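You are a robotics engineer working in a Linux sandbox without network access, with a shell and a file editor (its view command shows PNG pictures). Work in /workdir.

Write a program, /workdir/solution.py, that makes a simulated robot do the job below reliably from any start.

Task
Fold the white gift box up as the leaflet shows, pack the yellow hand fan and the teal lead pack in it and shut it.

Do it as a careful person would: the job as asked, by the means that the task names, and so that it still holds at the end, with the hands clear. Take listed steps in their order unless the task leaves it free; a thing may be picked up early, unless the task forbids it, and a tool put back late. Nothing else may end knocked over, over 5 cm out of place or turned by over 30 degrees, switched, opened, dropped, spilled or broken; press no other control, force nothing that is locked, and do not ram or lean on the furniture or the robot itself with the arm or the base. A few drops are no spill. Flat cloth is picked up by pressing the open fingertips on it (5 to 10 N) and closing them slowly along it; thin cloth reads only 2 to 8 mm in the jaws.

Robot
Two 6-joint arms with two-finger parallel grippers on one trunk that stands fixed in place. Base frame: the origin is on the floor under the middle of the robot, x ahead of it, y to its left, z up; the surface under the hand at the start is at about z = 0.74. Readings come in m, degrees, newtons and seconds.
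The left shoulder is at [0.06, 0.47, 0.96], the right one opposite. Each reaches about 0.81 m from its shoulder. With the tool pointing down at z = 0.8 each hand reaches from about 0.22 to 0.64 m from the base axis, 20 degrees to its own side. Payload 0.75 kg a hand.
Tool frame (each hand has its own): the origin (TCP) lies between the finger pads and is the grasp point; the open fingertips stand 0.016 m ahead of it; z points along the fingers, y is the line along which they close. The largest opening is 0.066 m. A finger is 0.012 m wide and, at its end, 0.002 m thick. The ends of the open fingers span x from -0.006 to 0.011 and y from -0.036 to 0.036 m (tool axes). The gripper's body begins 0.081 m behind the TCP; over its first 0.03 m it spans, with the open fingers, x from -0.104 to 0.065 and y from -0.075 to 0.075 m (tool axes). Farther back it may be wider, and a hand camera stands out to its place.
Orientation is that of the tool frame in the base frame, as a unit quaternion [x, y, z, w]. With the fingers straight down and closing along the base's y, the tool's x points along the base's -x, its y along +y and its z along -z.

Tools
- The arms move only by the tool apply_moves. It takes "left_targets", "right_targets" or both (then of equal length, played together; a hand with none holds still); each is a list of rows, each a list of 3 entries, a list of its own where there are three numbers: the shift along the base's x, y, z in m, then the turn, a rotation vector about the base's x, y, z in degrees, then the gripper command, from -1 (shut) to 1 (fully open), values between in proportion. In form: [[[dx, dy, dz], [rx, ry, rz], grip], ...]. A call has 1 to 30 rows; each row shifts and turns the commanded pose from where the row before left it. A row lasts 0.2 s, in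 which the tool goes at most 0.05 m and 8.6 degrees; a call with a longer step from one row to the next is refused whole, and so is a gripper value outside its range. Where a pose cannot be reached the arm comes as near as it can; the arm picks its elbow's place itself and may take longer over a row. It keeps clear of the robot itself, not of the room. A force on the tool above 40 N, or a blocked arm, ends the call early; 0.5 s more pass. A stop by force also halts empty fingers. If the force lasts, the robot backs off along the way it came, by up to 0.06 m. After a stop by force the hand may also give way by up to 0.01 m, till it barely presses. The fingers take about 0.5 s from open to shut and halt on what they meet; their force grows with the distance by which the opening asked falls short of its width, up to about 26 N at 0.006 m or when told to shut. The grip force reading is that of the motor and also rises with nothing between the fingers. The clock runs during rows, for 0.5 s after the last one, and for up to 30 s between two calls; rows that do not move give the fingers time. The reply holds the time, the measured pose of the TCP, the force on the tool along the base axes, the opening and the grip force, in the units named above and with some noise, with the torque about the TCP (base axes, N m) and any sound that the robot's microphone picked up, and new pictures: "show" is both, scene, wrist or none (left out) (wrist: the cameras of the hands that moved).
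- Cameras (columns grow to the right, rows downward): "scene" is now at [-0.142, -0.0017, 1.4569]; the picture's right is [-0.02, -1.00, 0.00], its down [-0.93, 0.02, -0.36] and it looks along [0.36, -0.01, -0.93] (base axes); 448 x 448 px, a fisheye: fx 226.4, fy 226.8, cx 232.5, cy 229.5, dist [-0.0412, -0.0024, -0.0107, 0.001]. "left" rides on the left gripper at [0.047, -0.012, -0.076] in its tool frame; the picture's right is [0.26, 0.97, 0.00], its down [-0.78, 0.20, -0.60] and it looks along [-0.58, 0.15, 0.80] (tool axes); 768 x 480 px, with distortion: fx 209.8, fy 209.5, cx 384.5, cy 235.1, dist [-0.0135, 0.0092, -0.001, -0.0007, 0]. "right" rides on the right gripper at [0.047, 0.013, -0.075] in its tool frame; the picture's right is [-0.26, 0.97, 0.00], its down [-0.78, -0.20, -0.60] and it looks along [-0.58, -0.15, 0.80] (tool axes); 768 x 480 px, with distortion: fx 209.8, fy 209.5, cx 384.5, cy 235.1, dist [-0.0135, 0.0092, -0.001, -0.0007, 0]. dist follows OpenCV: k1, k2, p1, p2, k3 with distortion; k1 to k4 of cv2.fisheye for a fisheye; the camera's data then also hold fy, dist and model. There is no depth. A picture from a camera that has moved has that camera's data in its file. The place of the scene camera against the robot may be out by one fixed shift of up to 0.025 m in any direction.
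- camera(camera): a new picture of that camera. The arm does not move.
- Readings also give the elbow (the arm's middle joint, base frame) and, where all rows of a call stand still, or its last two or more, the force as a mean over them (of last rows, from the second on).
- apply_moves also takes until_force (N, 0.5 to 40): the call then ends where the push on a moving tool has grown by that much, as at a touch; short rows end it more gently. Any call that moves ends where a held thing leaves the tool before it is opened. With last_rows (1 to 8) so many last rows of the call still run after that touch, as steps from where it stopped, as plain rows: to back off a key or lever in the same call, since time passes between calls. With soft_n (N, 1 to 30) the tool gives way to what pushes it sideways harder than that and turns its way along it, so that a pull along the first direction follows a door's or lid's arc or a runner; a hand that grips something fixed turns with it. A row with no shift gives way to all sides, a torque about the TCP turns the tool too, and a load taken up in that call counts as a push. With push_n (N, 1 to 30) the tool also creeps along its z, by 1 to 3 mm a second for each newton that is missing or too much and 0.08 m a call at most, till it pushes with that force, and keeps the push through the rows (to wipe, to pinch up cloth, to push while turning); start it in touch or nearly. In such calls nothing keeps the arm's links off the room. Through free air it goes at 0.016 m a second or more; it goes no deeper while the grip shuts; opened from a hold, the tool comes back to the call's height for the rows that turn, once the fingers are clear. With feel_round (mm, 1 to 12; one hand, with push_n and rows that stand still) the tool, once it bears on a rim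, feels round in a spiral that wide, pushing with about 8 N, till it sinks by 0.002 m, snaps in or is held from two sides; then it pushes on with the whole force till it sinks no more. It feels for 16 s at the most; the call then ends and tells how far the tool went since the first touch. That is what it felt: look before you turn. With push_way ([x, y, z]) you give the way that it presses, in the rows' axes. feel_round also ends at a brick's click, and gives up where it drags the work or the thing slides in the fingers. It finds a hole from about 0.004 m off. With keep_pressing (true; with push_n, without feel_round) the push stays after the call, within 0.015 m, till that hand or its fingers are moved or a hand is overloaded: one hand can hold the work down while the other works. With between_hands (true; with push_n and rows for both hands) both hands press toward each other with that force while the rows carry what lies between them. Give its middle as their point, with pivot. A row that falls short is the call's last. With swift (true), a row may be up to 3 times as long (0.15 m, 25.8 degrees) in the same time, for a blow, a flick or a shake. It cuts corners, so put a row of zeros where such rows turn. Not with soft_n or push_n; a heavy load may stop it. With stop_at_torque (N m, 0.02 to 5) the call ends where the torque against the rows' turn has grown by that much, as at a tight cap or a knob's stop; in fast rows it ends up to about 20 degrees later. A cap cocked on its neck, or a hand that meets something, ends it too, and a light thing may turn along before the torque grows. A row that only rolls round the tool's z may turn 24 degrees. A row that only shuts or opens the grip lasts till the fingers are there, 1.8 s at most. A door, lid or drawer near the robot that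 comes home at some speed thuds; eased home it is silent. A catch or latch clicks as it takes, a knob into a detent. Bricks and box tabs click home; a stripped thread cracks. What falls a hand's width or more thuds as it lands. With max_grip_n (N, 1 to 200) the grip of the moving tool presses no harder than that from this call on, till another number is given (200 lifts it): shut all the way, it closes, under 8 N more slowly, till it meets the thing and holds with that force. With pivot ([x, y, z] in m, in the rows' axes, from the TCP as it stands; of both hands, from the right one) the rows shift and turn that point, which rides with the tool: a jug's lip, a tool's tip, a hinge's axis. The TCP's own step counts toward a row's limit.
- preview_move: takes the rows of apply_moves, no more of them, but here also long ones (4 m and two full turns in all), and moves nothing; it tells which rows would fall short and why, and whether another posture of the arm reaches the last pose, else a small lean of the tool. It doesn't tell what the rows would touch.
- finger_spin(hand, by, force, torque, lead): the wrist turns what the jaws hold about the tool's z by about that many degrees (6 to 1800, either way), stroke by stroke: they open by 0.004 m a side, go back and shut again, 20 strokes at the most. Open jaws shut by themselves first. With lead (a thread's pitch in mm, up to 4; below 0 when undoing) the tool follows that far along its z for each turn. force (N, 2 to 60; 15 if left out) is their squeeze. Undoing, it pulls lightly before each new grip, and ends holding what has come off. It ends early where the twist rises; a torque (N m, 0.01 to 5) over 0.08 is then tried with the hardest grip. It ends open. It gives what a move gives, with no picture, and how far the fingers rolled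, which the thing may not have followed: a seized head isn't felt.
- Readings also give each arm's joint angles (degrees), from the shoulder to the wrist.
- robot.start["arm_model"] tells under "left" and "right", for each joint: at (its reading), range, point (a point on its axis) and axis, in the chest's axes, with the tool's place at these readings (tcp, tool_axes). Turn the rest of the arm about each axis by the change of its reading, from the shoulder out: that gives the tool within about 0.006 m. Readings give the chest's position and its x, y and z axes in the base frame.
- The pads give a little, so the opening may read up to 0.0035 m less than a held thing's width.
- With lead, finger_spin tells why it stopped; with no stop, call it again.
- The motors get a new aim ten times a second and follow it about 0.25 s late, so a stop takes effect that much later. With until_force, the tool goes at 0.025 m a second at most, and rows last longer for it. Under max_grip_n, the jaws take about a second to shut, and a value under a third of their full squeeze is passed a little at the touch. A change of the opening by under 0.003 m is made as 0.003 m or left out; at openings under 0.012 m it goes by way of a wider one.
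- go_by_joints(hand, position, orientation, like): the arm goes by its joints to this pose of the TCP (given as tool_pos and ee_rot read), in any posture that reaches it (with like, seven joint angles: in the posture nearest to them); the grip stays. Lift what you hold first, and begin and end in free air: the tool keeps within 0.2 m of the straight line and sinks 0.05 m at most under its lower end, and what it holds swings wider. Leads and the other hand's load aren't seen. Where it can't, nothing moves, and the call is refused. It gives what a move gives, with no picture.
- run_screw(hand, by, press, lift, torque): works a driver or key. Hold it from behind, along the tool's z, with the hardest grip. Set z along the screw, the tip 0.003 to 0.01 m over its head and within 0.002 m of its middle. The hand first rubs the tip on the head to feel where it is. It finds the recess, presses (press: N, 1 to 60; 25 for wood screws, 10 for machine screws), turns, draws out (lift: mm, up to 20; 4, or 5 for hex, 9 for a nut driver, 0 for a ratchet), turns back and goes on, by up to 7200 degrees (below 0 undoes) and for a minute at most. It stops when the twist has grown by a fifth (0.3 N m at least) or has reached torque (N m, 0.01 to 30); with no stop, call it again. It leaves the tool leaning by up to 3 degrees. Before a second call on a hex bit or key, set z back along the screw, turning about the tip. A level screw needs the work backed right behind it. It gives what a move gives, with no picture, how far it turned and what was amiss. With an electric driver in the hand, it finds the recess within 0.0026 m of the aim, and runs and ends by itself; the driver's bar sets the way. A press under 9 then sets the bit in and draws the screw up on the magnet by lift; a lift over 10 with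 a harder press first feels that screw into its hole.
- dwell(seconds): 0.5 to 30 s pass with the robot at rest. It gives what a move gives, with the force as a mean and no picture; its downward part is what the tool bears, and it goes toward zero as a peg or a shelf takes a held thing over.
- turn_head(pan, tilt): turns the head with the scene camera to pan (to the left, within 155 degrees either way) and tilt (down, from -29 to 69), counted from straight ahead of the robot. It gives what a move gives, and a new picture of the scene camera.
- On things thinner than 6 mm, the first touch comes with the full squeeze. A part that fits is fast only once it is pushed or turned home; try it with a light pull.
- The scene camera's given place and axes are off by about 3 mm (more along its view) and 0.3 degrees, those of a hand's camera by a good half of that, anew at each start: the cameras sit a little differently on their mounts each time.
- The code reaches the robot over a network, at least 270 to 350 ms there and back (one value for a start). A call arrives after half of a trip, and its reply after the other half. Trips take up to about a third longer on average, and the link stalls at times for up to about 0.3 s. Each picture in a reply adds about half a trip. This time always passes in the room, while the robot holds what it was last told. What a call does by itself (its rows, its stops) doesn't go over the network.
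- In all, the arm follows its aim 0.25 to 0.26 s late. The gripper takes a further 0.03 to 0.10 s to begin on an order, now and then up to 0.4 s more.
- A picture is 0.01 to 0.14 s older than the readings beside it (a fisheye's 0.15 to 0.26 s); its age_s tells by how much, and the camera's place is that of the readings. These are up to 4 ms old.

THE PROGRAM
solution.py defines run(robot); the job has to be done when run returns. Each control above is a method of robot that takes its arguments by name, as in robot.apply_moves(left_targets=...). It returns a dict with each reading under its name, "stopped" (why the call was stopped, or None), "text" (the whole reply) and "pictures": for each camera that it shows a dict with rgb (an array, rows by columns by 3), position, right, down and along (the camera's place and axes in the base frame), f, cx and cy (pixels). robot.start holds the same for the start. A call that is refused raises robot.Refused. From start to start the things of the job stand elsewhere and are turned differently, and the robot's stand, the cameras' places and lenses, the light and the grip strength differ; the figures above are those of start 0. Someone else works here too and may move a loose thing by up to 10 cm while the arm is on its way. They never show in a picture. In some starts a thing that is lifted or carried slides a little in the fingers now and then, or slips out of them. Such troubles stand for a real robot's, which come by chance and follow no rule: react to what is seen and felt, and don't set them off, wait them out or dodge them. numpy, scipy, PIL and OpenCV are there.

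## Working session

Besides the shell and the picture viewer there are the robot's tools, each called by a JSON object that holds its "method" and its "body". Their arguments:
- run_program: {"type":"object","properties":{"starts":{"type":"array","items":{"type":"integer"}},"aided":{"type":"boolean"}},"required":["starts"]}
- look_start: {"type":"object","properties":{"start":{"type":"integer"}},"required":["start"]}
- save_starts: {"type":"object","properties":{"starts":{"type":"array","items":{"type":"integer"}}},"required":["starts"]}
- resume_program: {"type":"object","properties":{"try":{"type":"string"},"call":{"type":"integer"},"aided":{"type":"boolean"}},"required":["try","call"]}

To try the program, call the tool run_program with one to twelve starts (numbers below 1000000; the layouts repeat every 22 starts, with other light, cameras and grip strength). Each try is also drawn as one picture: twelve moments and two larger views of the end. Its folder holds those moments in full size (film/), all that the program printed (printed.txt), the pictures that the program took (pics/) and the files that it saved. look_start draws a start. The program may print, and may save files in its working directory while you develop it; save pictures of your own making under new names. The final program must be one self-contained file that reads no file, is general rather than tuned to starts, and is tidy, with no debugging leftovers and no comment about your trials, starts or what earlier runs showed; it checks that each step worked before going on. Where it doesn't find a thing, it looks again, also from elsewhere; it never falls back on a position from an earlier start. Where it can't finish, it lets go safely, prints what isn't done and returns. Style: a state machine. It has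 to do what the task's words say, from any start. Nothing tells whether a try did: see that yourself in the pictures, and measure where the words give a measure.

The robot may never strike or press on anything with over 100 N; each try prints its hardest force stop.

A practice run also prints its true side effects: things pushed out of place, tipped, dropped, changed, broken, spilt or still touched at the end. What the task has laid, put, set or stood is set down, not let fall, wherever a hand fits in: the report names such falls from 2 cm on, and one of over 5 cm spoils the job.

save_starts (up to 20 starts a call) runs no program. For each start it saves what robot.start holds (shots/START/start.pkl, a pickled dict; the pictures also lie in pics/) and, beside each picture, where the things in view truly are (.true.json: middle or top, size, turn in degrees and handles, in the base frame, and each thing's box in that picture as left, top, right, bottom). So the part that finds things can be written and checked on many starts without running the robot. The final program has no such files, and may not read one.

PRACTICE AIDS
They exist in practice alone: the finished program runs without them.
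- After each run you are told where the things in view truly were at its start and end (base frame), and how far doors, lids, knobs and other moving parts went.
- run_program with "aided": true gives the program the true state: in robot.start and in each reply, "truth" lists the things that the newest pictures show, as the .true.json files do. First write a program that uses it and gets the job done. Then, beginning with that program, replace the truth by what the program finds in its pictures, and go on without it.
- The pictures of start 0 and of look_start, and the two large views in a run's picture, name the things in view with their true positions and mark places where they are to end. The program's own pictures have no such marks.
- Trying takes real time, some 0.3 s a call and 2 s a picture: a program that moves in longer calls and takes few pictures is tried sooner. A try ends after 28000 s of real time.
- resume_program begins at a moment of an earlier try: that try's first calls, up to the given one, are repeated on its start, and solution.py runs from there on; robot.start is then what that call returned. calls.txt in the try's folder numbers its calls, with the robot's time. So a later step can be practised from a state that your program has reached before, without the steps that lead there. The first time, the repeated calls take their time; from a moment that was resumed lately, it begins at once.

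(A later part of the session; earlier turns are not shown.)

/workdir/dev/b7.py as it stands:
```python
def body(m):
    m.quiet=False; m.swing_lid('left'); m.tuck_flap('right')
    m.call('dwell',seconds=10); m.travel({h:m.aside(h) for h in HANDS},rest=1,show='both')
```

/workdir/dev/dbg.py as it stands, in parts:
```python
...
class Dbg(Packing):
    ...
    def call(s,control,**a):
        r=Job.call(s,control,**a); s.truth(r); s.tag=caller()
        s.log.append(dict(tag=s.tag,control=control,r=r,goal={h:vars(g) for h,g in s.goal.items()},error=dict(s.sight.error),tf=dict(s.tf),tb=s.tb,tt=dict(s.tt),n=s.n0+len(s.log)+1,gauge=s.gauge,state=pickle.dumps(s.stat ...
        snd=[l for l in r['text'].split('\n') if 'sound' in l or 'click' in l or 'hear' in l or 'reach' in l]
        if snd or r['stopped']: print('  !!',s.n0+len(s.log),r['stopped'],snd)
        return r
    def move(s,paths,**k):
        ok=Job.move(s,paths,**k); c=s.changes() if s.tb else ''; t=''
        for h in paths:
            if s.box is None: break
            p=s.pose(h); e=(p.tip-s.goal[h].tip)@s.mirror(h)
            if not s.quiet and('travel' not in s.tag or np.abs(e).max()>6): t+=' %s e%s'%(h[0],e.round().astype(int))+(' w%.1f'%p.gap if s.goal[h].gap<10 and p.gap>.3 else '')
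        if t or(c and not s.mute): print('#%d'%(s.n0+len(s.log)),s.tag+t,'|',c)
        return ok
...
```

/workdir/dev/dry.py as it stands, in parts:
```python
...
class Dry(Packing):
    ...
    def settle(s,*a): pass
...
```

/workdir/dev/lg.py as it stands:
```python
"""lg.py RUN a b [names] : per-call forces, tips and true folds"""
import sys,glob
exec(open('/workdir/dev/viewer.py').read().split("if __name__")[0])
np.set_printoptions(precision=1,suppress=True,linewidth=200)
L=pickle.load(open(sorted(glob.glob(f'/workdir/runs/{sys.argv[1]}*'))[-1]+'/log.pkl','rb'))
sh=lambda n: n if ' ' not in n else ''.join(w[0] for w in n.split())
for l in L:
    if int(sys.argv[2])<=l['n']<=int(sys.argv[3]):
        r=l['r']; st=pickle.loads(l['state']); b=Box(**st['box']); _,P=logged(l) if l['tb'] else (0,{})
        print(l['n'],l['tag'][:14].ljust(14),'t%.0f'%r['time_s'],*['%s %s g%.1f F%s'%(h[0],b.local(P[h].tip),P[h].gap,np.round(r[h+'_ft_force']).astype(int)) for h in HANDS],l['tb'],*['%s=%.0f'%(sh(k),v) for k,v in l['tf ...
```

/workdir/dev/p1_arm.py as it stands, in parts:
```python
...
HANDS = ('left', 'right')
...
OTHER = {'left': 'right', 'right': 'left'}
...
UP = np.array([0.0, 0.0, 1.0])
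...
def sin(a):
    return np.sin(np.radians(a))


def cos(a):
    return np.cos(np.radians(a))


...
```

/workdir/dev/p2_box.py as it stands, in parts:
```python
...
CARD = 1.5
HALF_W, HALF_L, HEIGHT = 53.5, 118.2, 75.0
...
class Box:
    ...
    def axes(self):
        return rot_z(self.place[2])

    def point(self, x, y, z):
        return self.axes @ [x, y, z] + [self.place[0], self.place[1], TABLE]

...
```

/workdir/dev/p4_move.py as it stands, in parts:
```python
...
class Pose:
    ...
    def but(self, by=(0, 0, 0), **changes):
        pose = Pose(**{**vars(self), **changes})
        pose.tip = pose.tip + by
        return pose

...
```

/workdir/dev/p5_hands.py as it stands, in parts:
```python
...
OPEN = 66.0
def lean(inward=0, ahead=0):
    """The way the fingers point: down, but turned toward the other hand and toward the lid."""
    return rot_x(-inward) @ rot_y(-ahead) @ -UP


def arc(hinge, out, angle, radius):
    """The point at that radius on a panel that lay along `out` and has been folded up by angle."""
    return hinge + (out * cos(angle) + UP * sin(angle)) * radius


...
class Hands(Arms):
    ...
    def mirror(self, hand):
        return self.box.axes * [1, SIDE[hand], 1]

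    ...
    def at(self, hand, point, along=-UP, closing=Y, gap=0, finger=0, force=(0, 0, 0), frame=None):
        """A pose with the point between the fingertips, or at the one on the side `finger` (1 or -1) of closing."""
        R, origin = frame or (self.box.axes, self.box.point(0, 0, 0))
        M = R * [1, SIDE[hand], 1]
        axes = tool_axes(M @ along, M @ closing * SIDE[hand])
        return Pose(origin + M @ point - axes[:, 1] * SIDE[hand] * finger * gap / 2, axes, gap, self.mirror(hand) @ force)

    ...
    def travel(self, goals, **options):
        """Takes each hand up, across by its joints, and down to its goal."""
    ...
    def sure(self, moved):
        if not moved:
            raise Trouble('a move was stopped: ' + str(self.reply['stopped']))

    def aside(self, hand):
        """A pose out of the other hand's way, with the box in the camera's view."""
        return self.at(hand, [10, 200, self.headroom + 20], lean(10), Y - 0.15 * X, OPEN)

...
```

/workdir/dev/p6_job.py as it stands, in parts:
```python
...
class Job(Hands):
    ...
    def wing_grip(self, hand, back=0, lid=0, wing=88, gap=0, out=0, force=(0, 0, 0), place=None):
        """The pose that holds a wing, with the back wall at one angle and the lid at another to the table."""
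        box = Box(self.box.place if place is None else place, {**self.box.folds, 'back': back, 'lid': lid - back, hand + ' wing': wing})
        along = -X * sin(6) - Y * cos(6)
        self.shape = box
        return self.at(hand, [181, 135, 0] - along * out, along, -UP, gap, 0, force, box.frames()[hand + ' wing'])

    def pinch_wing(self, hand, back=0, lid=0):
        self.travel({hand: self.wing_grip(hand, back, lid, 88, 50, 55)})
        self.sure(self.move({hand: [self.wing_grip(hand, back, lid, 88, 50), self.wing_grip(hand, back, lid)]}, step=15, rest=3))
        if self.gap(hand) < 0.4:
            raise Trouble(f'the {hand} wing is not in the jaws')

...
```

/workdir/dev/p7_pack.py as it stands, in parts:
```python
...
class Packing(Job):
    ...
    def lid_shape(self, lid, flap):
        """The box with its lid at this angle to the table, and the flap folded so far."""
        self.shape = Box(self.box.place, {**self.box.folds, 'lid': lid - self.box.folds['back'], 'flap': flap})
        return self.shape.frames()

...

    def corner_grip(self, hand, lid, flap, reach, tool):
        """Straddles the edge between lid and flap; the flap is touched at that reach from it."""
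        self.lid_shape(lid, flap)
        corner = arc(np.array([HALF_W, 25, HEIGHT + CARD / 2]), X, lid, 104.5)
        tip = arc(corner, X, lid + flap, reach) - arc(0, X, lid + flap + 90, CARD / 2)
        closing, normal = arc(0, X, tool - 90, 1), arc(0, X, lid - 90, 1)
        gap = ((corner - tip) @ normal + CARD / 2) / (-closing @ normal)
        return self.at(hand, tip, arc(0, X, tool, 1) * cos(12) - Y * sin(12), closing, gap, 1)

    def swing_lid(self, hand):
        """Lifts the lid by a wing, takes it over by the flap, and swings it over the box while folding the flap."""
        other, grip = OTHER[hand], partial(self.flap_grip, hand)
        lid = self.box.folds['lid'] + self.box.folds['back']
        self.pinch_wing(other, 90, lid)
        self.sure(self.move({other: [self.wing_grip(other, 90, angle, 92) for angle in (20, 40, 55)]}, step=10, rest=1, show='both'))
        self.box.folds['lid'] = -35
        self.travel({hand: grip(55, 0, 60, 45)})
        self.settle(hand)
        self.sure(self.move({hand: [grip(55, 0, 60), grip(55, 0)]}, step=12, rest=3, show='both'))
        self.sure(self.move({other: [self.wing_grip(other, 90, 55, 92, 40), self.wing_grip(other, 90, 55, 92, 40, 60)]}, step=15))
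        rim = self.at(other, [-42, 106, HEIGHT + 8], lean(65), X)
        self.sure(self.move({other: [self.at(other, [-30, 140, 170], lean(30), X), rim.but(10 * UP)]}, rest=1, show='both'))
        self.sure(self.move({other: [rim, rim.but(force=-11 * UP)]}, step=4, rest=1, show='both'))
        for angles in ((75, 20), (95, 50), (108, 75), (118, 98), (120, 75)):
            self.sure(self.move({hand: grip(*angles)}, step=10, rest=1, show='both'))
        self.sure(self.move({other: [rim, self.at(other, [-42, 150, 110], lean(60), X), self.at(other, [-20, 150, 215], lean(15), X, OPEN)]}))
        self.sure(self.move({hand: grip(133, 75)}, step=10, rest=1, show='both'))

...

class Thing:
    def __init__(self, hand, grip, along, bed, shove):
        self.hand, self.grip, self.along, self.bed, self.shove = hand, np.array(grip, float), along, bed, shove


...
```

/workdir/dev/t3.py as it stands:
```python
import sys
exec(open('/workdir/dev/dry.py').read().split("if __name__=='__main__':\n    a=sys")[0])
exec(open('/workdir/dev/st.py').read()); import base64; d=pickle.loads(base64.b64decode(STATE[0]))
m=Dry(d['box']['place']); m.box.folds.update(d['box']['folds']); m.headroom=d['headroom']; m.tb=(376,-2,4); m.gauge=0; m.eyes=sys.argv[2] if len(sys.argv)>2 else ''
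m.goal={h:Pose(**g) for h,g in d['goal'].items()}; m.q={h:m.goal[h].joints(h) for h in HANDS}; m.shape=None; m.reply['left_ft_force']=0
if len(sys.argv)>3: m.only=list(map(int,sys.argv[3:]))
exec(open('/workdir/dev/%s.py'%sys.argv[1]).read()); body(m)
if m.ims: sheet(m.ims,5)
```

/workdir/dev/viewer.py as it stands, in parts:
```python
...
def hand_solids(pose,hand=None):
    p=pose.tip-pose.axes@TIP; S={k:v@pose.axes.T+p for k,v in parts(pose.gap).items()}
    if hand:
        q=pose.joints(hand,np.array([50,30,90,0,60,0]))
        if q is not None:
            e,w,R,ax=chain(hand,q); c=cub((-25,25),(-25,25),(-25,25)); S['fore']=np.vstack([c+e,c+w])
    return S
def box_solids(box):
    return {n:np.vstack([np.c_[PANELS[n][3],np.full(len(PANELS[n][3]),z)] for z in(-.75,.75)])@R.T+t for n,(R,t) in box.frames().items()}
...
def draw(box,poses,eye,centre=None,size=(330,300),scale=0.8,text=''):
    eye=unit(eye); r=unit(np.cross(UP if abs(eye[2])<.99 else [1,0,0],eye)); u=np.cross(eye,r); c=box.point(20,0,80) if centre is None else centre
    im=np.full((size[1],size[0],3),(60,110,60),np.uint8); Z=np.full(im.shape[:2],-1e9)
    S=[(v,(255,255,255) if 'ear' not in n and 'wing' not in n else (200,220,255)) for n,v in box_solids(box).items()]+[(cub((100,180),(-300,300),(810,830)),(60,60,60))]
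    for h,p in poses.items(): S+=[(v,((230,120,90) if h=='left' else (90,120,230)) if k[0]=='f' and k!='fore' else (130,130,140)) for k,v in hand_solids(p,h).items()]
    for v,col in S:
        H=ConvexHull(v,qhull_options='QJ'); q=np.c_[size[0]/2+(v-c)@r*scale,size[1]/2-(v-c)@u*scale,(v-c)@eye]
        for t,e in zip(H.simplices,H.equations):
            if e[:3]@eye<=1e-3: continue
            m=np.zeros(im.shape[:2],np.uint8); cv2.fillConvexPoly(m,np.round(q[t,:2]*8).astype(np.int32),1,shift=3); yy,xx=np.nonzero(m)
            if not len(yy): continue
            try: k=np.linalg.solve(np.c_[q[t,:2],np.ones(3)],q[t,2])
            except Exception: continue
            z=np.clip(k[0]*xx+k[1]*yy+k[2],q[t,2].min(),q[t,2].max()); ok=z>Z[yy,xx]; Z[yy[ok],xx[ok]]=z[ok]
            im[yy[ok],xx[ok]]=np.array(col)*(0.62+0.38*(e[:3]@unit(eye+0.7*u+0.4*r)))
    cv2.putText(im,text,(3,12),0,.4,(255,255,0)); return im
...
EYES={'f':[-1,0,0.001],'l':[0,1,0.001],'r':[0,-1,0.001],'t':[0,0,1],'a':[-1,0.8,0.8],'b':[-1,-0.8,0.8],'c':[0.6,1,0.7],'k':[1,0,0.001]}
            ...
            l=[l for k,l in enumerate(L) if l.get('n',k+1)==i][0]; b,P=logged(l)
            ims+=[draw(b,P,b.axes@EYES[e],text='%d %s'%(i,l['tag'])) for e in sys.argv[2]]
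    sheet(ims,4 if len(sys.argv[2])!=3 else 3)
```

```bash
cd /workdir && python3 - <<'E'
s=open('dev/p7_pack.py').read()
s=s.replace("rim = self.at(other, [-42, 106, HEIGHT + 8], lean(65), X)","rim = self.at(other, [-42, 106, HEIGHT + 8], lean(65), -X)")
s=s.replace("self.at(other, [-30, 140, 170], lean(30), X)","self.at(other, [-30, 140, 170], lean(30), -X)")
s=s.replace("self.at(other, [-42, 150, 110], lean(60), X), self.at(other, [-20, 150, 215], lean(15), X, OPEN)","self.at(other, [-42, 150, 110], lean(60), -X), self.at(other, [-20, 150, 215], lean(15), -X, OPEN)")
open('dev/p7_pack.py','w').write(s)
E
./mr b7 059_start2 197; timeout 100 python3 dev/t3.py b7
```

```text
look<look 543.5
```

{"method": "resume_program", "body": {"try": "059_start2", "call": 197, "aided": true}}

```text
start 2: the program ran to its end; ended at 640 s after 30 calls; force stops 0; side effects: none; picture: runs/061_start2/film.png
truly, at the start (base frame, m): white gift box middle [0.312, 0.018, 0.741], turned -86.0 degrees; yellow hand fan middle [0.448, 0.446, 0.774], turned -15.0 degrees; white gift box inside top [0.316, 0.018, 0.742], turned -86.0 degrees; teal lead pack middle [0.44, -0.285, 0.751], turned -155.0 degrees; white gift box left back ear middle [0.393, 0.163, 0.741], turned to 0.0 degrees (shut 90.0, open 0.0); white gift box left lid wing middle [0.484, 0.167, 0.741], turned to 0.0 degrees (shut 90.0, open 0.0); white gift box left inner wall middle [0.298, 0.253, 0.741], turned to 0.0 degrees (shut 90.0, open 0.0); white gift box right outer wall middle [0.322, -0.138, 0.741], turned to -0.0 degrees (shut 90.0, open 0.0); white gift box right back ear middle [0.41, -0.116, 0.741], turned to 0.0 degrees (shut 90.0, open 0.0); white gift box left wall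 top middle [0.3, 0.214, 0.741], turned to 0.0 degrees (shut 90.0, open 0.0); white gift box back wall middle [0.403, 0.024, 0.741], turned to -0.0 degrees (shut 90.0, open 0.0); white gift box right wall top middle [0.324, -0.177, 0.741], turned to 0.0 degrees (shut 90.0, open 0.0); white gift box left outer wall middle [0.303, 0.174, 0.741], turned to -0.0 degrees (shut 90.0, open 0.0); white gift box right front ear middle [0.232, -0.127, 0.741], turned to -0.0 degrees (shut 90.0, open 0.0); white gift box front wall middle [0.222, 0.013, 0.741], turned to -0.0 degrees (shut 90.0, open 0.0); white gift box right inner wall middle [0.327, -0.216, 0.741], turned to 0.0 degrees (shut 90.0, open 0.0)
truly, at the end (base frame, m): white gift box middle [0.45, 0.011, 0.741], turned -79.0 degrees; yellow hand fan middle [0.439, 0.009, 0.778], turned 98.0 degrees; white gift box inside top [0.454, 0.012, 0.742], turned -79.0 degrees; teal lead pack middle [0.465, 0.078, 0.753], turned 108.0 degrees; white gift box left lid wing middle [0.431, 0.12, 0.845], turned to 89.2 degrees (shut 90.0, open 0.0); white gift box left wall top middle [0.429, 0.125, 0.816], turned to 87.3 degrees (shut 90.0, open 0.0); white gift box right lid wing middle [0.472, -0.098, 0.845], turned to 88.0 degrees (shut 90.0, open 0.0); white gift box right wall top middle [0.472, -0.103, 0.816], turned to 95.8 degrees (shut 90.0, open 0.0); white gift box left outer wall middle [0.428, 0.128, 0.779], turned to 89.7 degrees (shut 90.0, open 0.0); white gift box left inner wall middle [0.429, 0.122, 0.779], turned to 92.2 degrees (shut 90.0, open 0.0); white gift box right front ear middle [0.442, -0.109, 0.777], turned to 89.5 degrees (shut 90.0, open 0.0); white gift box tuck flap middle [0.413, 0.004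, 0.909], turned to 49.4 degrees (shut 90.0, open 0.0); white gift box right outer wall middle [0.472, -0.105, 0.779], turned to 89.7 degrees (shut 90.0, open 0.0); white gift box right inner wall middle [0.471, -0.1, 0.779], turned to 83.6 degrees (shut 90.0, open 0.0); white gift box lid middle [0.475, 0.016, 0.86], turned to 32.2 degrees (shut 90.0, open 0.0); white gift box front wall middle [0.398, 0.001, 0.778], turned to 89.6 degrees (shut 90.0, open 0.0)
truly, parts that move: white gift box left back ear turns from 90 (shut) to 0 (open) degrees: 0 at the start, 0 to 89.5 on the way, 89.5 at the end; white gift box left lid wing turns from 90 (shut) to 0 (open) degrees: 0 at the start, 0 to 89.2 on the way, 89.2 at the end; white gift box left inner wall turns from 90 (shut) to 0 (open) degrees: 0 at the start, 0 to 92.2 on the way, 92.2 at the end; white gift box right outer wall turns from 90 (shut) to 0 (open) degrees: -0 at the start, -0 to 89.7 on the way, 89.7 at the end; white gift box right back ear turns from 90 (shut) to 0 (open) degrees: 0 at the start, 0 to 89.5 on the way, 89.5 at the end; white gift box left wall top turns from 90 (shut) to 0 (open) degrees: 0 at the start, 0 to 87.4 on the way, 87.3 at the end; white gift box back wall turns from 90 (shut) to 0 (open) degrees: -0 at the start, -0 to 91 on the way, 90.4 at the end; white gift box right wall top turns from 90 (shut) to 0 (open) degrees: 0 at the start, 0 to 97.2 on the way, 95.8 at the end
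#198 travel<pinch_wing r e[ 3 -1 20] | 
#199 pinch_wing<swing_lid r e[ 0  0 -2] w0.8 | rw=88
#200 swing_lid r e[ 2 -2  2] w0.8 | box=(390,2,0.0,1) lid=-37 rw=92
#201 travel<swing_lid | box=(390,2,0.0,2)
#202 swing_lid l e[ 1  2 -2] w1.0 | box=(390,1,0.0,2)
#203 swing_lid r e[ 3 -2  3] | box=(391,1,0.0,2) rw=82
#204 swing_lid r e[ 1 -2  2] | 
#205 swing_lid r e[-2  2 -5] | box=(390,1,1.0,1) flap=2 rt=92
#206 swing_lid l e[-1 -2 -1] w1.0 | box=(391,0,0.0,1) flap=15 lid=-12 rt=95
#207 swing_lid l e[-1 -1 -2] w1.0 | box=(391,0,0.0,0) flap=42 lid=10 ri=85
#208 swing_lid l e[4 2 1] w1.0 | box=(389,1,1.0,1) flap=74 lid=18 rt=97
#209 swing_lid l e[ 0  0 -1] w1.0 | box=(390,0,0.0,0) flap=93 lid=32 ri=83 rw=88
#210 swing_lid l e[ 1  0 -3] w1.0 | flap=71 lid=34
#211 swing_lid r e[0 0 0] | box=(393,-1,0.0,1) flap=69
#212 swing_lid l e[2 0 0] w1.0 | back=91 box=(393,-1,0.0,2) flap=71 lid=44
#213 tuck_flap r e[ 1 -2  2] | box=(392,-1,0.0,2)
#214 tuck_flap l e[-1 -1 -1] | box=(392,-1,0.0,0) flap=67
#215 tuck_flap r e[-1 -2  2] | back=89 box=(393,-1,0.0,0) flap=81 lid=49
#216 tuck_flap r e[ 0 -3  6] | box=(407,1,2.0,0) flap=71 lid=54
#217 tuck_flap r e[ 1 -3  6] | lid=60
#218 tuck_flap r e[ 1 -3  6] | lid=68
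#219 tuck_flap r e[1 0 0] | box=(448,11,10.0,0) flap=62 lid=66
#220 tuck_flap r e[0 0 0] | flap=60 lid=68
#221 tuck_flap r e[0 1 0] | back=91 lid=72
#222 tuck_flap r e[0 0 0] | lid=77
#223 tuck_flap r e[ 2  3 -5] | box=(449,11,10.0,0) flap=63 lid=79
#224 tuck_flap r e[  5  10 -15] | box=(450,11,11.0,0) lid=83
#225 tuck_flap r e[2 1 6] | flap=52 lid=46
#227 travel | flap=49 lid=32
real 176 (450, 11, 11.0, 0) back=90 flap=49 front=90 lbe=90 lfe=90 li=92 lo=90 lt=87 lw=89 lid=32 rbe=90 rfe=90 ri=84 ro=90 rt=96 rw=88
```

```bash
cd /workdir && timeout 200 python3 dev/viewer.py 061 l 213 214 215 216 217 218 219 224 && python3 dev/lg.py 061 212 226 flap lid
```

```text
212 swing_lid      t589 l [-49.5  95.4 134.2] g1.0 F[3 0 3] r [ -19.  -149.8  215.5] g66.0 F[-6 -6 -2] (393, -1, 0.0, 2) lid=44 flap=71
213 tuck_flap      t594 l [-50.9  95.3 132.7] g1.0 F[ 1 -1  4] r [-26.4 -23.6 132.8] g66.0 F[2 2 3] (392, -1, 0.0, 2) lid=44 flap=70
214 tuck_flap      t596 l [-51.9 139.2 133.4] g24.0 F[ 5 -3 -8] r [-27.5 -23.  132.4] g66.0 F[1 2 4] (392, -1, 0.0, 0) lid=45 flap=67
215 tuck_flap      t598 l [-52.2 139.3 133.8] g24.0 F[ 4 -3 -7] r [-18.8 -22.5 124.4] g56.5 F[0 1 5] (393, -1, 0.0, 0) lid=49 flap=81
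216 tuck_flap      t600 l [-52.6 139.5 134.2] g24.0 F[ 3 -2 -7] r [-10.8 -21.8 124.9] g48.5 F[ 6 10  0] (407, 1, 2.0, 0) lid=54 flap=71
217 tuck_flap      t602 l [-52.  140.  134.2] g24.0 F[ 3 -1 -6] r [-16.2 -21.4 114.7] g48.3 F[ 6  9 -1] (407, 1, 2.0, 0) lid=60 flap=72
218 tuck_flap      t604 l [-52.4 140.1 135. ] g24.0 F[ 2 -2 -5] r [-20.8 -21.5 103.3] g48.3 F[ 4  9 -1] (407, 1, 2.0, 0) lid=68 flap=71
219 tuck_flap      t610 l [-52.7 140.2 135.4] g24.0 F[ 2 -2 -4] r [-30.9 -25.6  95.2] g63.5 F[-5 -9  0] (448, 11, 10.0, 0) lid=66 flap=62
220 tuck_flap      t612 l [-53.  140.2 136. ] g24.0 F[ 1  0 -5] r [-35.7 -24.6  97.7] g63.5 F[-7 -9  0] (448, 11, 10.0, 0) lid=68 flap=60
221 tuck_flap      t614 l [-52.7 140.7 135.9] g24.0 F[ 1 -1 -3] r [-38.  -25.5  90.8] g63.5 F[-8 -9  0] (448, 11, 10.0, 0) lid=72 flap=59
222 tuck_flap      t616 l [-52.8 140.7 136.2] g24.0 F[ 1 -2 -4] r [-38.9 -24.7  82. ] g63.5 F[-8 -9  0] (448, 11, 10.0, 0) lid=77 flap=59
223 tuck_flap      t618 l [-52.7 140.6 136.9] g24.0 F[ 0 -1 -4] r [-37.1 -27.4  77.6] g65.8 F[1 2 2] (449, 11, 10.0, 0) lid=79 flap=63
224 tuck_flap      t620 l [-52.2 140.4 137.2] g24.0 F[ 1 -2 -4] r [-34.4 -35.1  67.6] g66.0 F[0 0 3] (450, 11, 11.0, 0) lid=83 flap=62
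225 tuck_flap      t623 l [-52.1 140.4 137.8] g24.0 F[ 0 -1 -2] r [-37.  -26.1 147.4] g66.0 F[ 0 -2 -3] (450, 11, 11.0, 0) lid=46 flap=52
226                t634 l [-52.4 140.5 138.2] g24.0 F[ 1  0 -2] r [-35.8 -24.6 152.3] g66.0 F[ 2  1 -3] (450, 11, 11.0, 0) lid=44 flap=52
```

View /workdir/v.png

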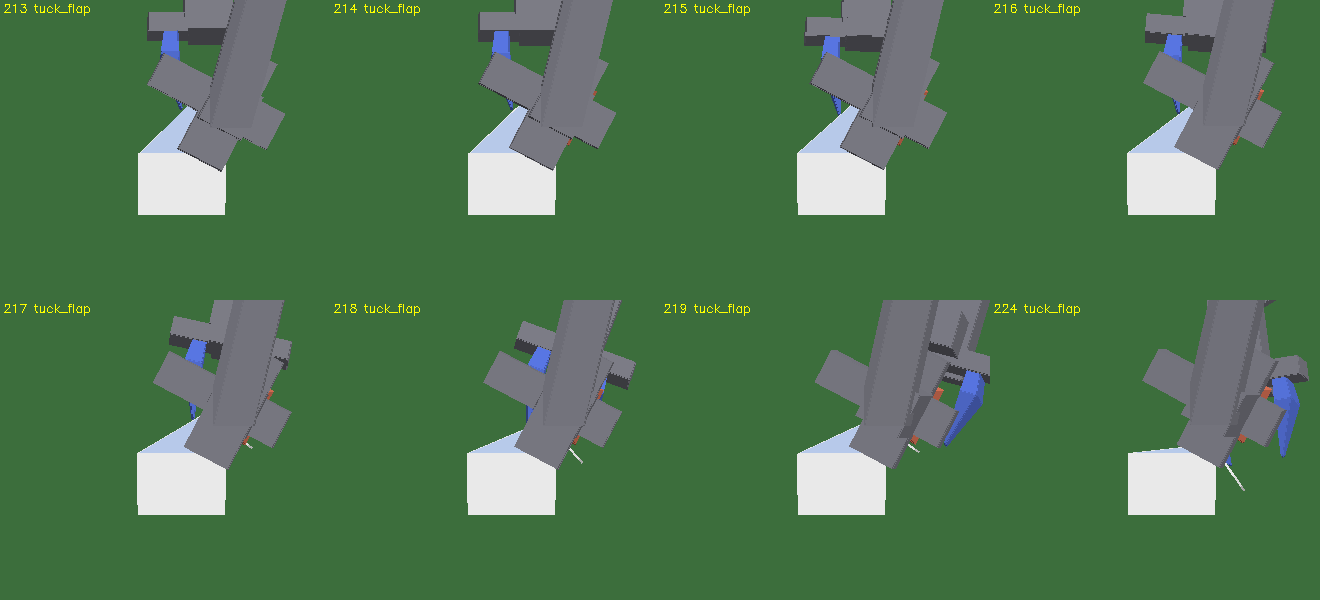

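```bash
cd /workdir && python3 - <<'E'
s=open('dev/viewer.py').read()
s=s.replace("for k,v in hand_solids(p,h).items()]\n    for v,col","for k,v in hand_solids(p,h).items() if not os.environ.get('FO') or (k[0]=='f' and k!='fore' and h[0] in os.environ['FO'])]\n    for v,col")
s=s.replace("for n,v in box_solids(box).items()]+[(cub","for n,v in box_solids(box).items() if not(os.environ.get('CUT') and (os.environ['CUT'] in n))]+[(cub")
s=s.replace("ims+=[draw(b,P,b.axes@EYES[e],text='%d %s'%(i,l['tag'])) for e in sys.argv[2]]","ims+=[draw(b,P,b.axes@EYES[e],text='%d %s'%(i,l['tag']),scale=float(os.environ.get('SC',.8)),centre=b.point(0,0,float(os.environ.get('CZ',80)))) for e in sys.argv[2]]")
open('dev/viewer.py','w').write(s)
E
FO=r CUT=left SC=1.3 CZ=110 timeout 200 python3 dev/viewer.py 061 l 213 214 215 216 217 218 219 224
```

```text
(no output)
```

View /workdir/v.png

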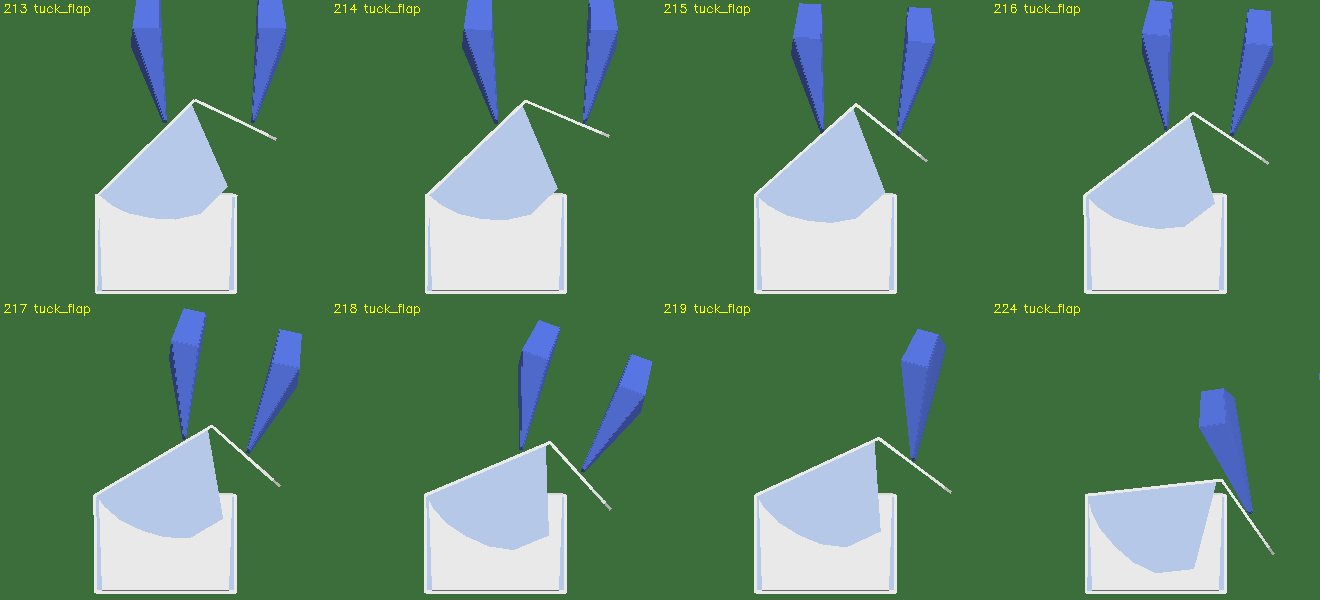

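```bash
cd /workdir
python3 - <<'E'
s=open('dev/p7_pack.py').read()
a=s.index("    def corner_grip("); b=s.index("class Thing:")
s=s[:a]+'''    def roof_pose(self, hand, point, tool, finger, force=(0, 0, 0)):
        """Open jaws over the edge between lid and flap, with the front (1) or the rear (-1) fingertip at the point."""
        return self.at(hand, point, arc(0, X, tool, 1) * cos(18) - Y * sin(18), arc(0, X, tool - 90, 1), OPEN, finger, force)

    def on_flap(self, hand, lid, flap, tool, push=0, reach=48):
        self.lid_shape(lid, flap)
        inward = arc(0, X, lid + flap + 90, 1)
        return self.roof_pose(hand, arc(arc(LID_HINGE - 40 * Y, X, lid, 104.5), X, lid + flap, reach) - inward * CARD / 2, tool, 1, inward * push)

    def on_lid(self, hand, lid, tool, reach, push=0):
        self.lid_shape(lid, 90 + (180 - lid) * 0.6)
        inward = arc(0, X, lid + 90, 1)
        return self.roof_pose(hand, arc(LID_HINGE - 40 * Y, X, lid, reach) - inward * CARD / 2, tool, -1, inward * push)

    def swing_lid(self, hand):
        """Lifts the lid by a wing, takes it over by the flap, and swings it over the box while folding the flap."""
        other, grip = OTHER[hand], partial(self.flap_grip, hand)
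        lid = self.box.folds['lid'] + self.box.folds['back']
        self.pinch_wing(other, 90, lid)
        self.sure(self.move({other: [self.wing_grip(other, 90, angle, 92) for angle in (20, 40, 55)]}, step=10, rest=1, show='both'))
        self.box.folds['lid'] = -35
        self.travel({hand: grip(55, 0, 60, 45)})
        self.settle(hand)
        self.sure(self.move({hand: [grip(55, 0, 60), grip(55, 0)]}, step=12, rest=3, show='both'))
        self.sure(self.move({other: [self.wing_grip(other, 90, 55, 92, 40), self.wing_grip(other, 90, 55, 92, 40, 60)]}, step=15))
        rim = self.at(other, [-25, 112.5, HEIGHT + 7], lean(67), -X)
        self.sure(self.move({other: [self.at(other, [-30, 140, 170], lean(30), -X), rim.but(10 * UP)]}, rest=1, show='both'))
        self.settle(other)
        self.sure(self.move({other: [rim, rim.but(force=-11 * UP)]}, step=4, rest=1, show='both'))
        for angles in ((75, 20), (95, 50), (108, 75), (118, 98), (130, 75), (124, 55)):
            self.sure(self.move({hand: grip(*angles)}, step=10, rest=1, show='both'))
        self.sure(self.move({hand: [grip(122, 52, 50), grip(122, 52, 50, 45)]}, step=15, rest=1, show='both'))

    def tuck_flap(self, hand):
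        """Pushes the flap in behind the front wall with one finger, and presses the lid shut with the other."""
        other, flap, lid = OTHER[hand], partial(self.on_flap, hand), partial(self.on_lid, hand)
        first = flap(118, 52, 270)
        self.sure(self.move({hand: [self.goal[hand].but(60 * UP), first.but(45 * UP), first.but(15 * UP)]}, rest=1, show='both'))
        self.settle(hand)
        for step in ((122, 54, 270, 0.5), (130, 64, 270, 1), (132, 80, 270, 1.8), (131, 95, 270, 2.3), (130, 106, 270, 2.6), (130, 113, 270, 3.2),
                     (140, 113, 275, 3.2), (150, 111, 284, 3)):
            self.sure(self.move({hand: flap(*step)}, step=6, rest=1, show='both', sliding=True))
        for step in ((153, 284, 55, 1.5), (156, 280, 75, 1.5)):
            self.sure(self.move({hand: lid(*step)}, step=6, rest=1, show='both', sliding=True))
        rim = self.goal[other].but(force=(0, 0, 0))
        self.sure(self.move({other: [rim, rim.but(self.mirror(other) @ [0, 40, 30])]}, step=15, show='both'))
        for step in ((165, 275, 80, 1.5), (175, 272, 80, 2), (180, 270, 80, 4), (180, 270, 80, 10)):
            self.sure(self.move({hand: lid(*step)}, step=6, rest=1, show='both', sliding=True))
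        self.sure(self.move({hand: self.goal[hand].but(60 * UP, force=(0, 0, 0))}, step=10, rest=5, show='both'))


LID_HINGE = np.array([HALF_W, 0, HEIGHT + CARD / 2])


'''+s[b:]
open('dev/p7_pack.py','w').write(s)
open('dev/b7.py','w').write('''def body(m):
    m.quiet=False; m.swing_lid('left'); m.tuck_flap('left')
    m.call('dwell',seconds=10); m.travel({h:m.aside(h) for h in HANDS},rest=1,show='both')
''')
E
./mr b7 059_start2 197; timeout 200 python3 dev/t3.py b7
```

```text
look<look 543.5
```

{"method": "resume_program", "body": {"try": "059_start2", "call": 197, "aided": true}}

```text
start 2: the program ran to its end; ended at 645 s after 34 calls; force stops 0; side effects: none; picture: runs/062_start2/film.png
truly, at the start (base frame, m): white gift box middle [0.312, 0.018, 0.741], turned -86.0 degrees; yellow hand fan middle [0.448, 0.446, 0.774], turned -15.0 degrees; white gift box inside top [0.316, 0.018, 0.742], turned -86.0 degrees; teal lead pack middle [0.44, -0.285, 0.751], turned -155.0 degrees; white gift box left back ear middle [0.393, 0.163, 0.741], turned to 0.0 degrees (shut 90.0, open 0.0); white gift box left lid wing middle [0.484, 0.167, 0.741], turned to 0.0 degrees (shut 90.0, open 0.0); white gift box left inner wall middle [0.298, 0.253, 0.741], turned to 0.0 degrees (shut 90.0, open 0.0); white gift box right outer wall middle [0.322, -0.138, 0.741], turned to -0.0 degrees (shut 90.0, open 0.0); white gift box right back ear middle [0.41, -0.116, 0.741], turned to 0.0 degrees (shut 90.0, open 0.0); white gift box left wall top middle [0.3, 0.214, 0.741], turned to 0.0 degrees (shut 90.0, open 0.0); white gift box back wall middle [0.403, 0.024, 0.741], turned to -0.0 degrees (shut 90.0, open 0.0); white gift box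 right wall top middle [0.324, -0.177, 0.741], turned to 0.0 degrees (shut 90.0, open 0.0); white gift box left outer wall middle [0.303, 0.174, 0.741], turned to -0.0 degrees (shut 90.0, open 0.0); white gift box right front ear middle [0.232, -0.127, 0.741], turned to -0.0 degrees (shut 90.0, open 0.0); white gift box front wall middle [0.222, 0.013, 0.741], turned to -0.0 degrees (shut 90.0, open 0.0); white gift box right inner wall middle [0.327, -0.216, 0.741], turned to 0.0 degrees (shut 90.0, open 0.0)
truly, at the end (base frame, m): white gift box middle [0.367, 0.003, 0.741], turned -80.0 degrees; yellow hand fan middle [0.363, 0.006, 0.776], turned 99.0 degrees; white gift box inside top [0.371, 0.003, 0.742], turned -80.0 degrees; teal lead pack middle [0.384, 0.068, 0.753], turned 107.0 degrees; white gift box left lid wing middle [0.39, 0.119, 0.874], turned to 89.0 degrees (shut 90.0, open 0.0); white gift box right lid wing middle [0.43, -0.102, 0.874], turned to 81.8 degrees (shut 90.0, open 0.0); white gift box left wall top middle [0.346, 0.117, 0.816], turned to 87.3 degrees (shut 90.0, open 0.0); white gift box right wall top middle [0.387, -0.112, 0.816], turned to 96.5 degrees (shut 90.0, open 0.0); white gift box left back ear middle [0.376, 0.122, 0.777], turned to 89.5 degrees (shut 90.0, open 0.0); white gift box left outer wall middle [0.345, 0.119, 0.779], turned to 89.6 degrees (shut 90.0, open 0.0); white gift box left inner wall middle [0.346, 0.114, 0.779], turned to 92.2 degrees (shut 90.0, open 0.0); white gift box tuck flap middle [0.42, 0.012, 0.928], turned to 87.4 degrees (shut 90.0, open 0.0); white gift box right outer wall middle [0.388, -0.114, 0.779], turned to 89.7 degrees (shut 90.0, open 0.0); white gift box right inner wall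 middle [0.387, -0.109, 0.779], turned to 82.9 degrees (shut 90.0, open 0.0); white gift box lid middle [0.436, 0.015, 0.866], turned to -16.5 degrees (shut 90.0, open 0.0); white gift box back wall middle [0.42, 0.012, 0.779], turned to 89.0 degrees (shut 90.0, open 0.0)
truly, parts that move: white gift box left back ear turns from 90 (shut) to 0 (open) degrees: 0 at the start, 0 to 89.5 on the way, 89.5 at the end; white gift box left lid wing turns from 90 (shut) to 0 (open) degrees: 0 at the start, 0 to 89 on the way, 89 at the end; white gift box left inner wall turns from 90 (shut) to 0 (open) degrees: 0 at the start, 0 to 92.2 on the way, 92.2 at the end; white gift box right outer wall turns from 90 (shut) to 0 (open) degrees: -0 at the start, -0 to 89.7 on the way, 89.7 at the end; white gift box right back ear turns from 90 (shut) to 0 (open) degrees: 0 at the start, 0 to 89.5 on the way, 89.5 at the end; white gift box left wall top turns from 90 (shut) to 0 (open) degrees: 0 at the start, 0 to 87.4 on the way, 87.3 at the end; white gift box back wall turns from 90 (shut) to 0 (open) degrees: -0 at the start, -0 to 90.3 on the way, 89 at the end; white gift box right wall top turns from 90 (shut) to 0 (open) degrees: 0 at the start, 0 to 97.2 on the way, 96.5 at the end
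#198 travel<pinch_wing r e[ 2 -1 17] | 
#199 pinch_wing<swing_lid r e[ 1  0 -1] w0.8 | rw=88
#200 swing_lid r e[ 2 -2  2] w0.8 | box=(388,2,0.0,0) lid=-37 rw=92
#201 travel<swing_lid | box=(389,2,0.0,1)
#202 swing_lid l e[ 2  1 -2] w0.8 | box=(388,1,1.0,1) flap=2
#203 swing_lid r e[ 3 -2  4] | box=(389,1,0.0,1) rw=82
#204 swing_lid r e[ 1 -2  1] | box=(389,0,0.0,1)
#205 swing_lid r e[-1  1 -3] | box=(387,1,1.0,1) rt=88
#206 swing_lid l e[-1 -3  0] w1.0 | box=(388,0,1.0,1) flap=17 lid=-14 rt=92
#207 swing_lid l e[-3 -2 -1] w1.0 | box=(388,-1,0.0,0) flap=45 lid=8 ri=86 rt=94
#208 swing_lid l e[-2 -2 -1] w1.0 | flap=70 lid=20 ri=84 rt=96 rw=84
#209 swing_lid l e[ 5 -1  6] w1.0 | box=(385,0,2.0,1) flap=101
#210 swing_lid l e[14 -1 18] w1.0 | box=(383,1,3.0,2) flap=92 lid=22
#211 swing_lid l e[ 6 -1 10] w1.0 | flap=68
#212 swing_lid l e[ 0 -1 -2] | box=(383,0,3.0,1) lid=3 rw=82
#213 tuck_flap l e[ 1 -1 23] | flap=54
#214 tuck_flap l e[-1 -1  8] | flap=102 lid=9
#215 tuck_flap l e[0 0 2] | flap=135 lid=12
#216 tuck_flap l e[  3   5 -14] | box=(383,0,3.0,0) flap=151 lid=0
#217 tuck_flap l e[  9  10 -18] | flap=162 lid=-10
#218 tuck_flap l e[ 13  13 -18] | flap=166 lid=-23
#219 tuck_flap l e[ 18  17 -19] | box=(383,-1,3.0,0) lid=-38
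#220 tuck_flap l e[ 23  17 -13] | flap=162
#221 tuck_flap l e[ 21  15 -13] | flap=120 lid=-36
#222 tuck_flap l e[  1   5 -16] | box=(378,0,5.0,1) flap=117 front=85 lid=-20
#223 tuck_flap l e[ -8   2 -17] | box=(367,3,10.0,1) flap=112 lid=-14
#224 tuck_flap r e[ 1 -1  1] | box=(367,3,10.0,0) flap=110 front=89
#225 tuck_flap l e[ -7   3 -18] | flap=122 lid=-12
#226 tuck_flap l e[ -7   4 -18] | flap=138 lid=-9
#227 tuck_flap l e[ -6   3 -13] | flap=142
#228 tuck_flap l e[ -6   5 -14] | 
#229 tuck_flap l e[ -2   3 -16] | flap=97 lid=-18
#231 travel l e[ -3   0 -13] | flap=87 lid=-16
real 149 (367, 3, 10.0, 0) back=89 flap=87 front=89 lbe=90 lfe=90 li=92 lo=90 lt=87 lw=89 lid=-16 rbe=90 rfe=90 ri=83 ro=90 rt=96 rw=82
```

```bash
cd /workdir && FO=r SC=1.5 CZ=90 timeout 200 python3 dev/viewer.py 062 rftb 209 210
```

```text
(no output)
```

View /workdir/v.png

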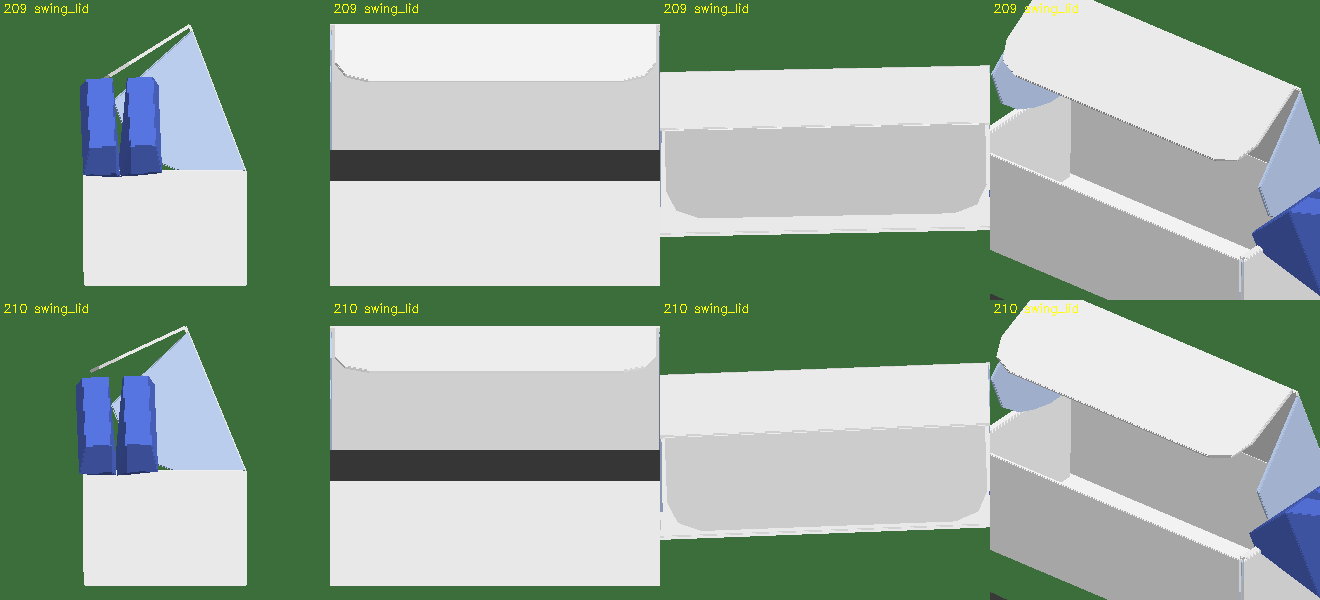

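```bash
cd /workdir
python3 - <<'E'
s=open('dev/p7_pack.py').read()
a=s.index("    def roof_pose("); b=s.index("    def swing_lid(")
s=s[:a]+'''    def roof_pose(self, hand, point, tool, gap, finger, force):
        """Jaws over the edge between lid and flap, with the front (1) or the rear (-1) fingertip at the point."""
        return self.at(hand, point, arc(0, X, tool, 1) * cos(18) - Y * sin(18), arc(0, X, tool - 90, 1), gap, finger, force)

    def on_flap(self, hand, lid, flap, tool, slack=0, on_flap=0, on_lid=0, reach=46):
        """The front fingertip on the flap, and the rear one that slack behind the lid."""
        self.lid_shape(lid, flap)
        corner, into_flap, into_lid = arc(LID_HINGE - 40 * Y, X, lid, 104.5), arc(0, X, lid + flap + 90, 1), arc(0, X, lid + 90, 1)
        tip = arc(corner, X, lid + flap, reach) - into_flap * CARD / 2
        gap = ((tip - corner) @ into_lid + CARD / 2) / (arc(0, X, tool - 90, 1) @ into_lid) + slack
        return self.roof_pose(hand, tip, tool, min(gap, OPEN), 1, into_flap * on_flap + into_lid * on_lid)

    def on_lid(self, hand, lid, tool, reach, push=0):
        self.lid_shape(lid, 90 + (180 - lid) * 0.6)
        inward = arc(0, X, lid + 90, 1)
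        return self.roof_pose(hand, arc(LID_HINGE - 40 * Y, X, lid, reach) - inward * CARD / 2, tool, OPEN, -1, inward * push)

'''+s[b:]
s=s.replace("[-25, 112.5, HEIGHT + 7], lean(67)","[-45, 108, HEIGHT + 7.5], lean(67)")
s=s.replace("(108, 75), (118, 98), (130, 75), (124, 55))","(108, 75), (116, 98), (108, 75), (102, 58))")
s=s.replace("[grip(122, 52, 50), grip(122, 52, 50, 45)]","[grip(100, 54, 50), grip(100, 54, 50, 45)]")
a=s.index("        first = flap(118"); b=s.index("        for step in ((165, 275")
s=s[:a]+'''        first = flap(100, 52, 270, 30)
        self.sure(self.move({hand: [self.goal[hand].but(60 * UP), first.but(45 * UP), first.but(15 * UP)]}, rest=1, show='both'))
        self.settle(hand)
        for step in ((102, 56, 270, 30), (107, 70, 270, 20, 0.8), (110, 85, 270, 12, 1.7), (108, 100, 270, 8, 2.4), (105, 120, 270, 3, 2.4), (102, 145, 274, 0, 1.5), (100, 163, 276, -4),
                     (100, 140, 274), (105, 120, 270), (116, 117, 270, 0, 0.7, 1.5)):
            self.sure(self.move({hand: flap(*step)}, step=6, rest=1, show='both', sliding=True))
        rim = self.goal[other].but(force=(0, 0, 0))
        self.sure(self.move({other: [rim, rim.but(self.mirror(other) @ [0, 40, 30])]}, step=15, show='both'))
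        for step in ((128, 116, 272, 0, 0.7, 1.8), (140, 115, 280, 0, 0.7, 1.8), (150, 112, 288, 0, 0.7, 1.8)):
            self.sure(self.move({hand: flap(*step)}, step=6, rest=1, show='both', sliding=True))
        for step in ((153, 284, 60, 1.5), (156, 280, 75, 1.5)):
            self.sure(self.move({hand: lid(*step)}, step=6, rest=1, show='both', sliding=True))
'''+s[b:]
open('dev/p7_pack.py','w').write(s)
E
./mr b7 059_start2 197; timeout 200 python3 dev/t3.py b7
```

```text
look<look 543.5
  16 tuck_flap {left UNREACH: ([417. , -40.3, 970.9]), left stretched: 25}
  17 tuck_flap {left stretched: 28}
```

```bash
cd /workdir && sed -i 's/arc(0, X, tool, 1) \* cos(18) - Y \* sin(18)/arc(0, X, tool, 1) * cos(22) - Y * sin(22)/; s/first.but(45 \* UP), first.but(15 \* UP)/first.but(30 * UP), first.but(15 * UP)/; s/LID_HINGE - 40 \* Y/LID_HINGE - 30 * Y/' dev/p7_pack.py && ./mr b7 059_start2 197; timeout 200 python3 dev/t3.py b7
```

```text
look<look 543.5
```

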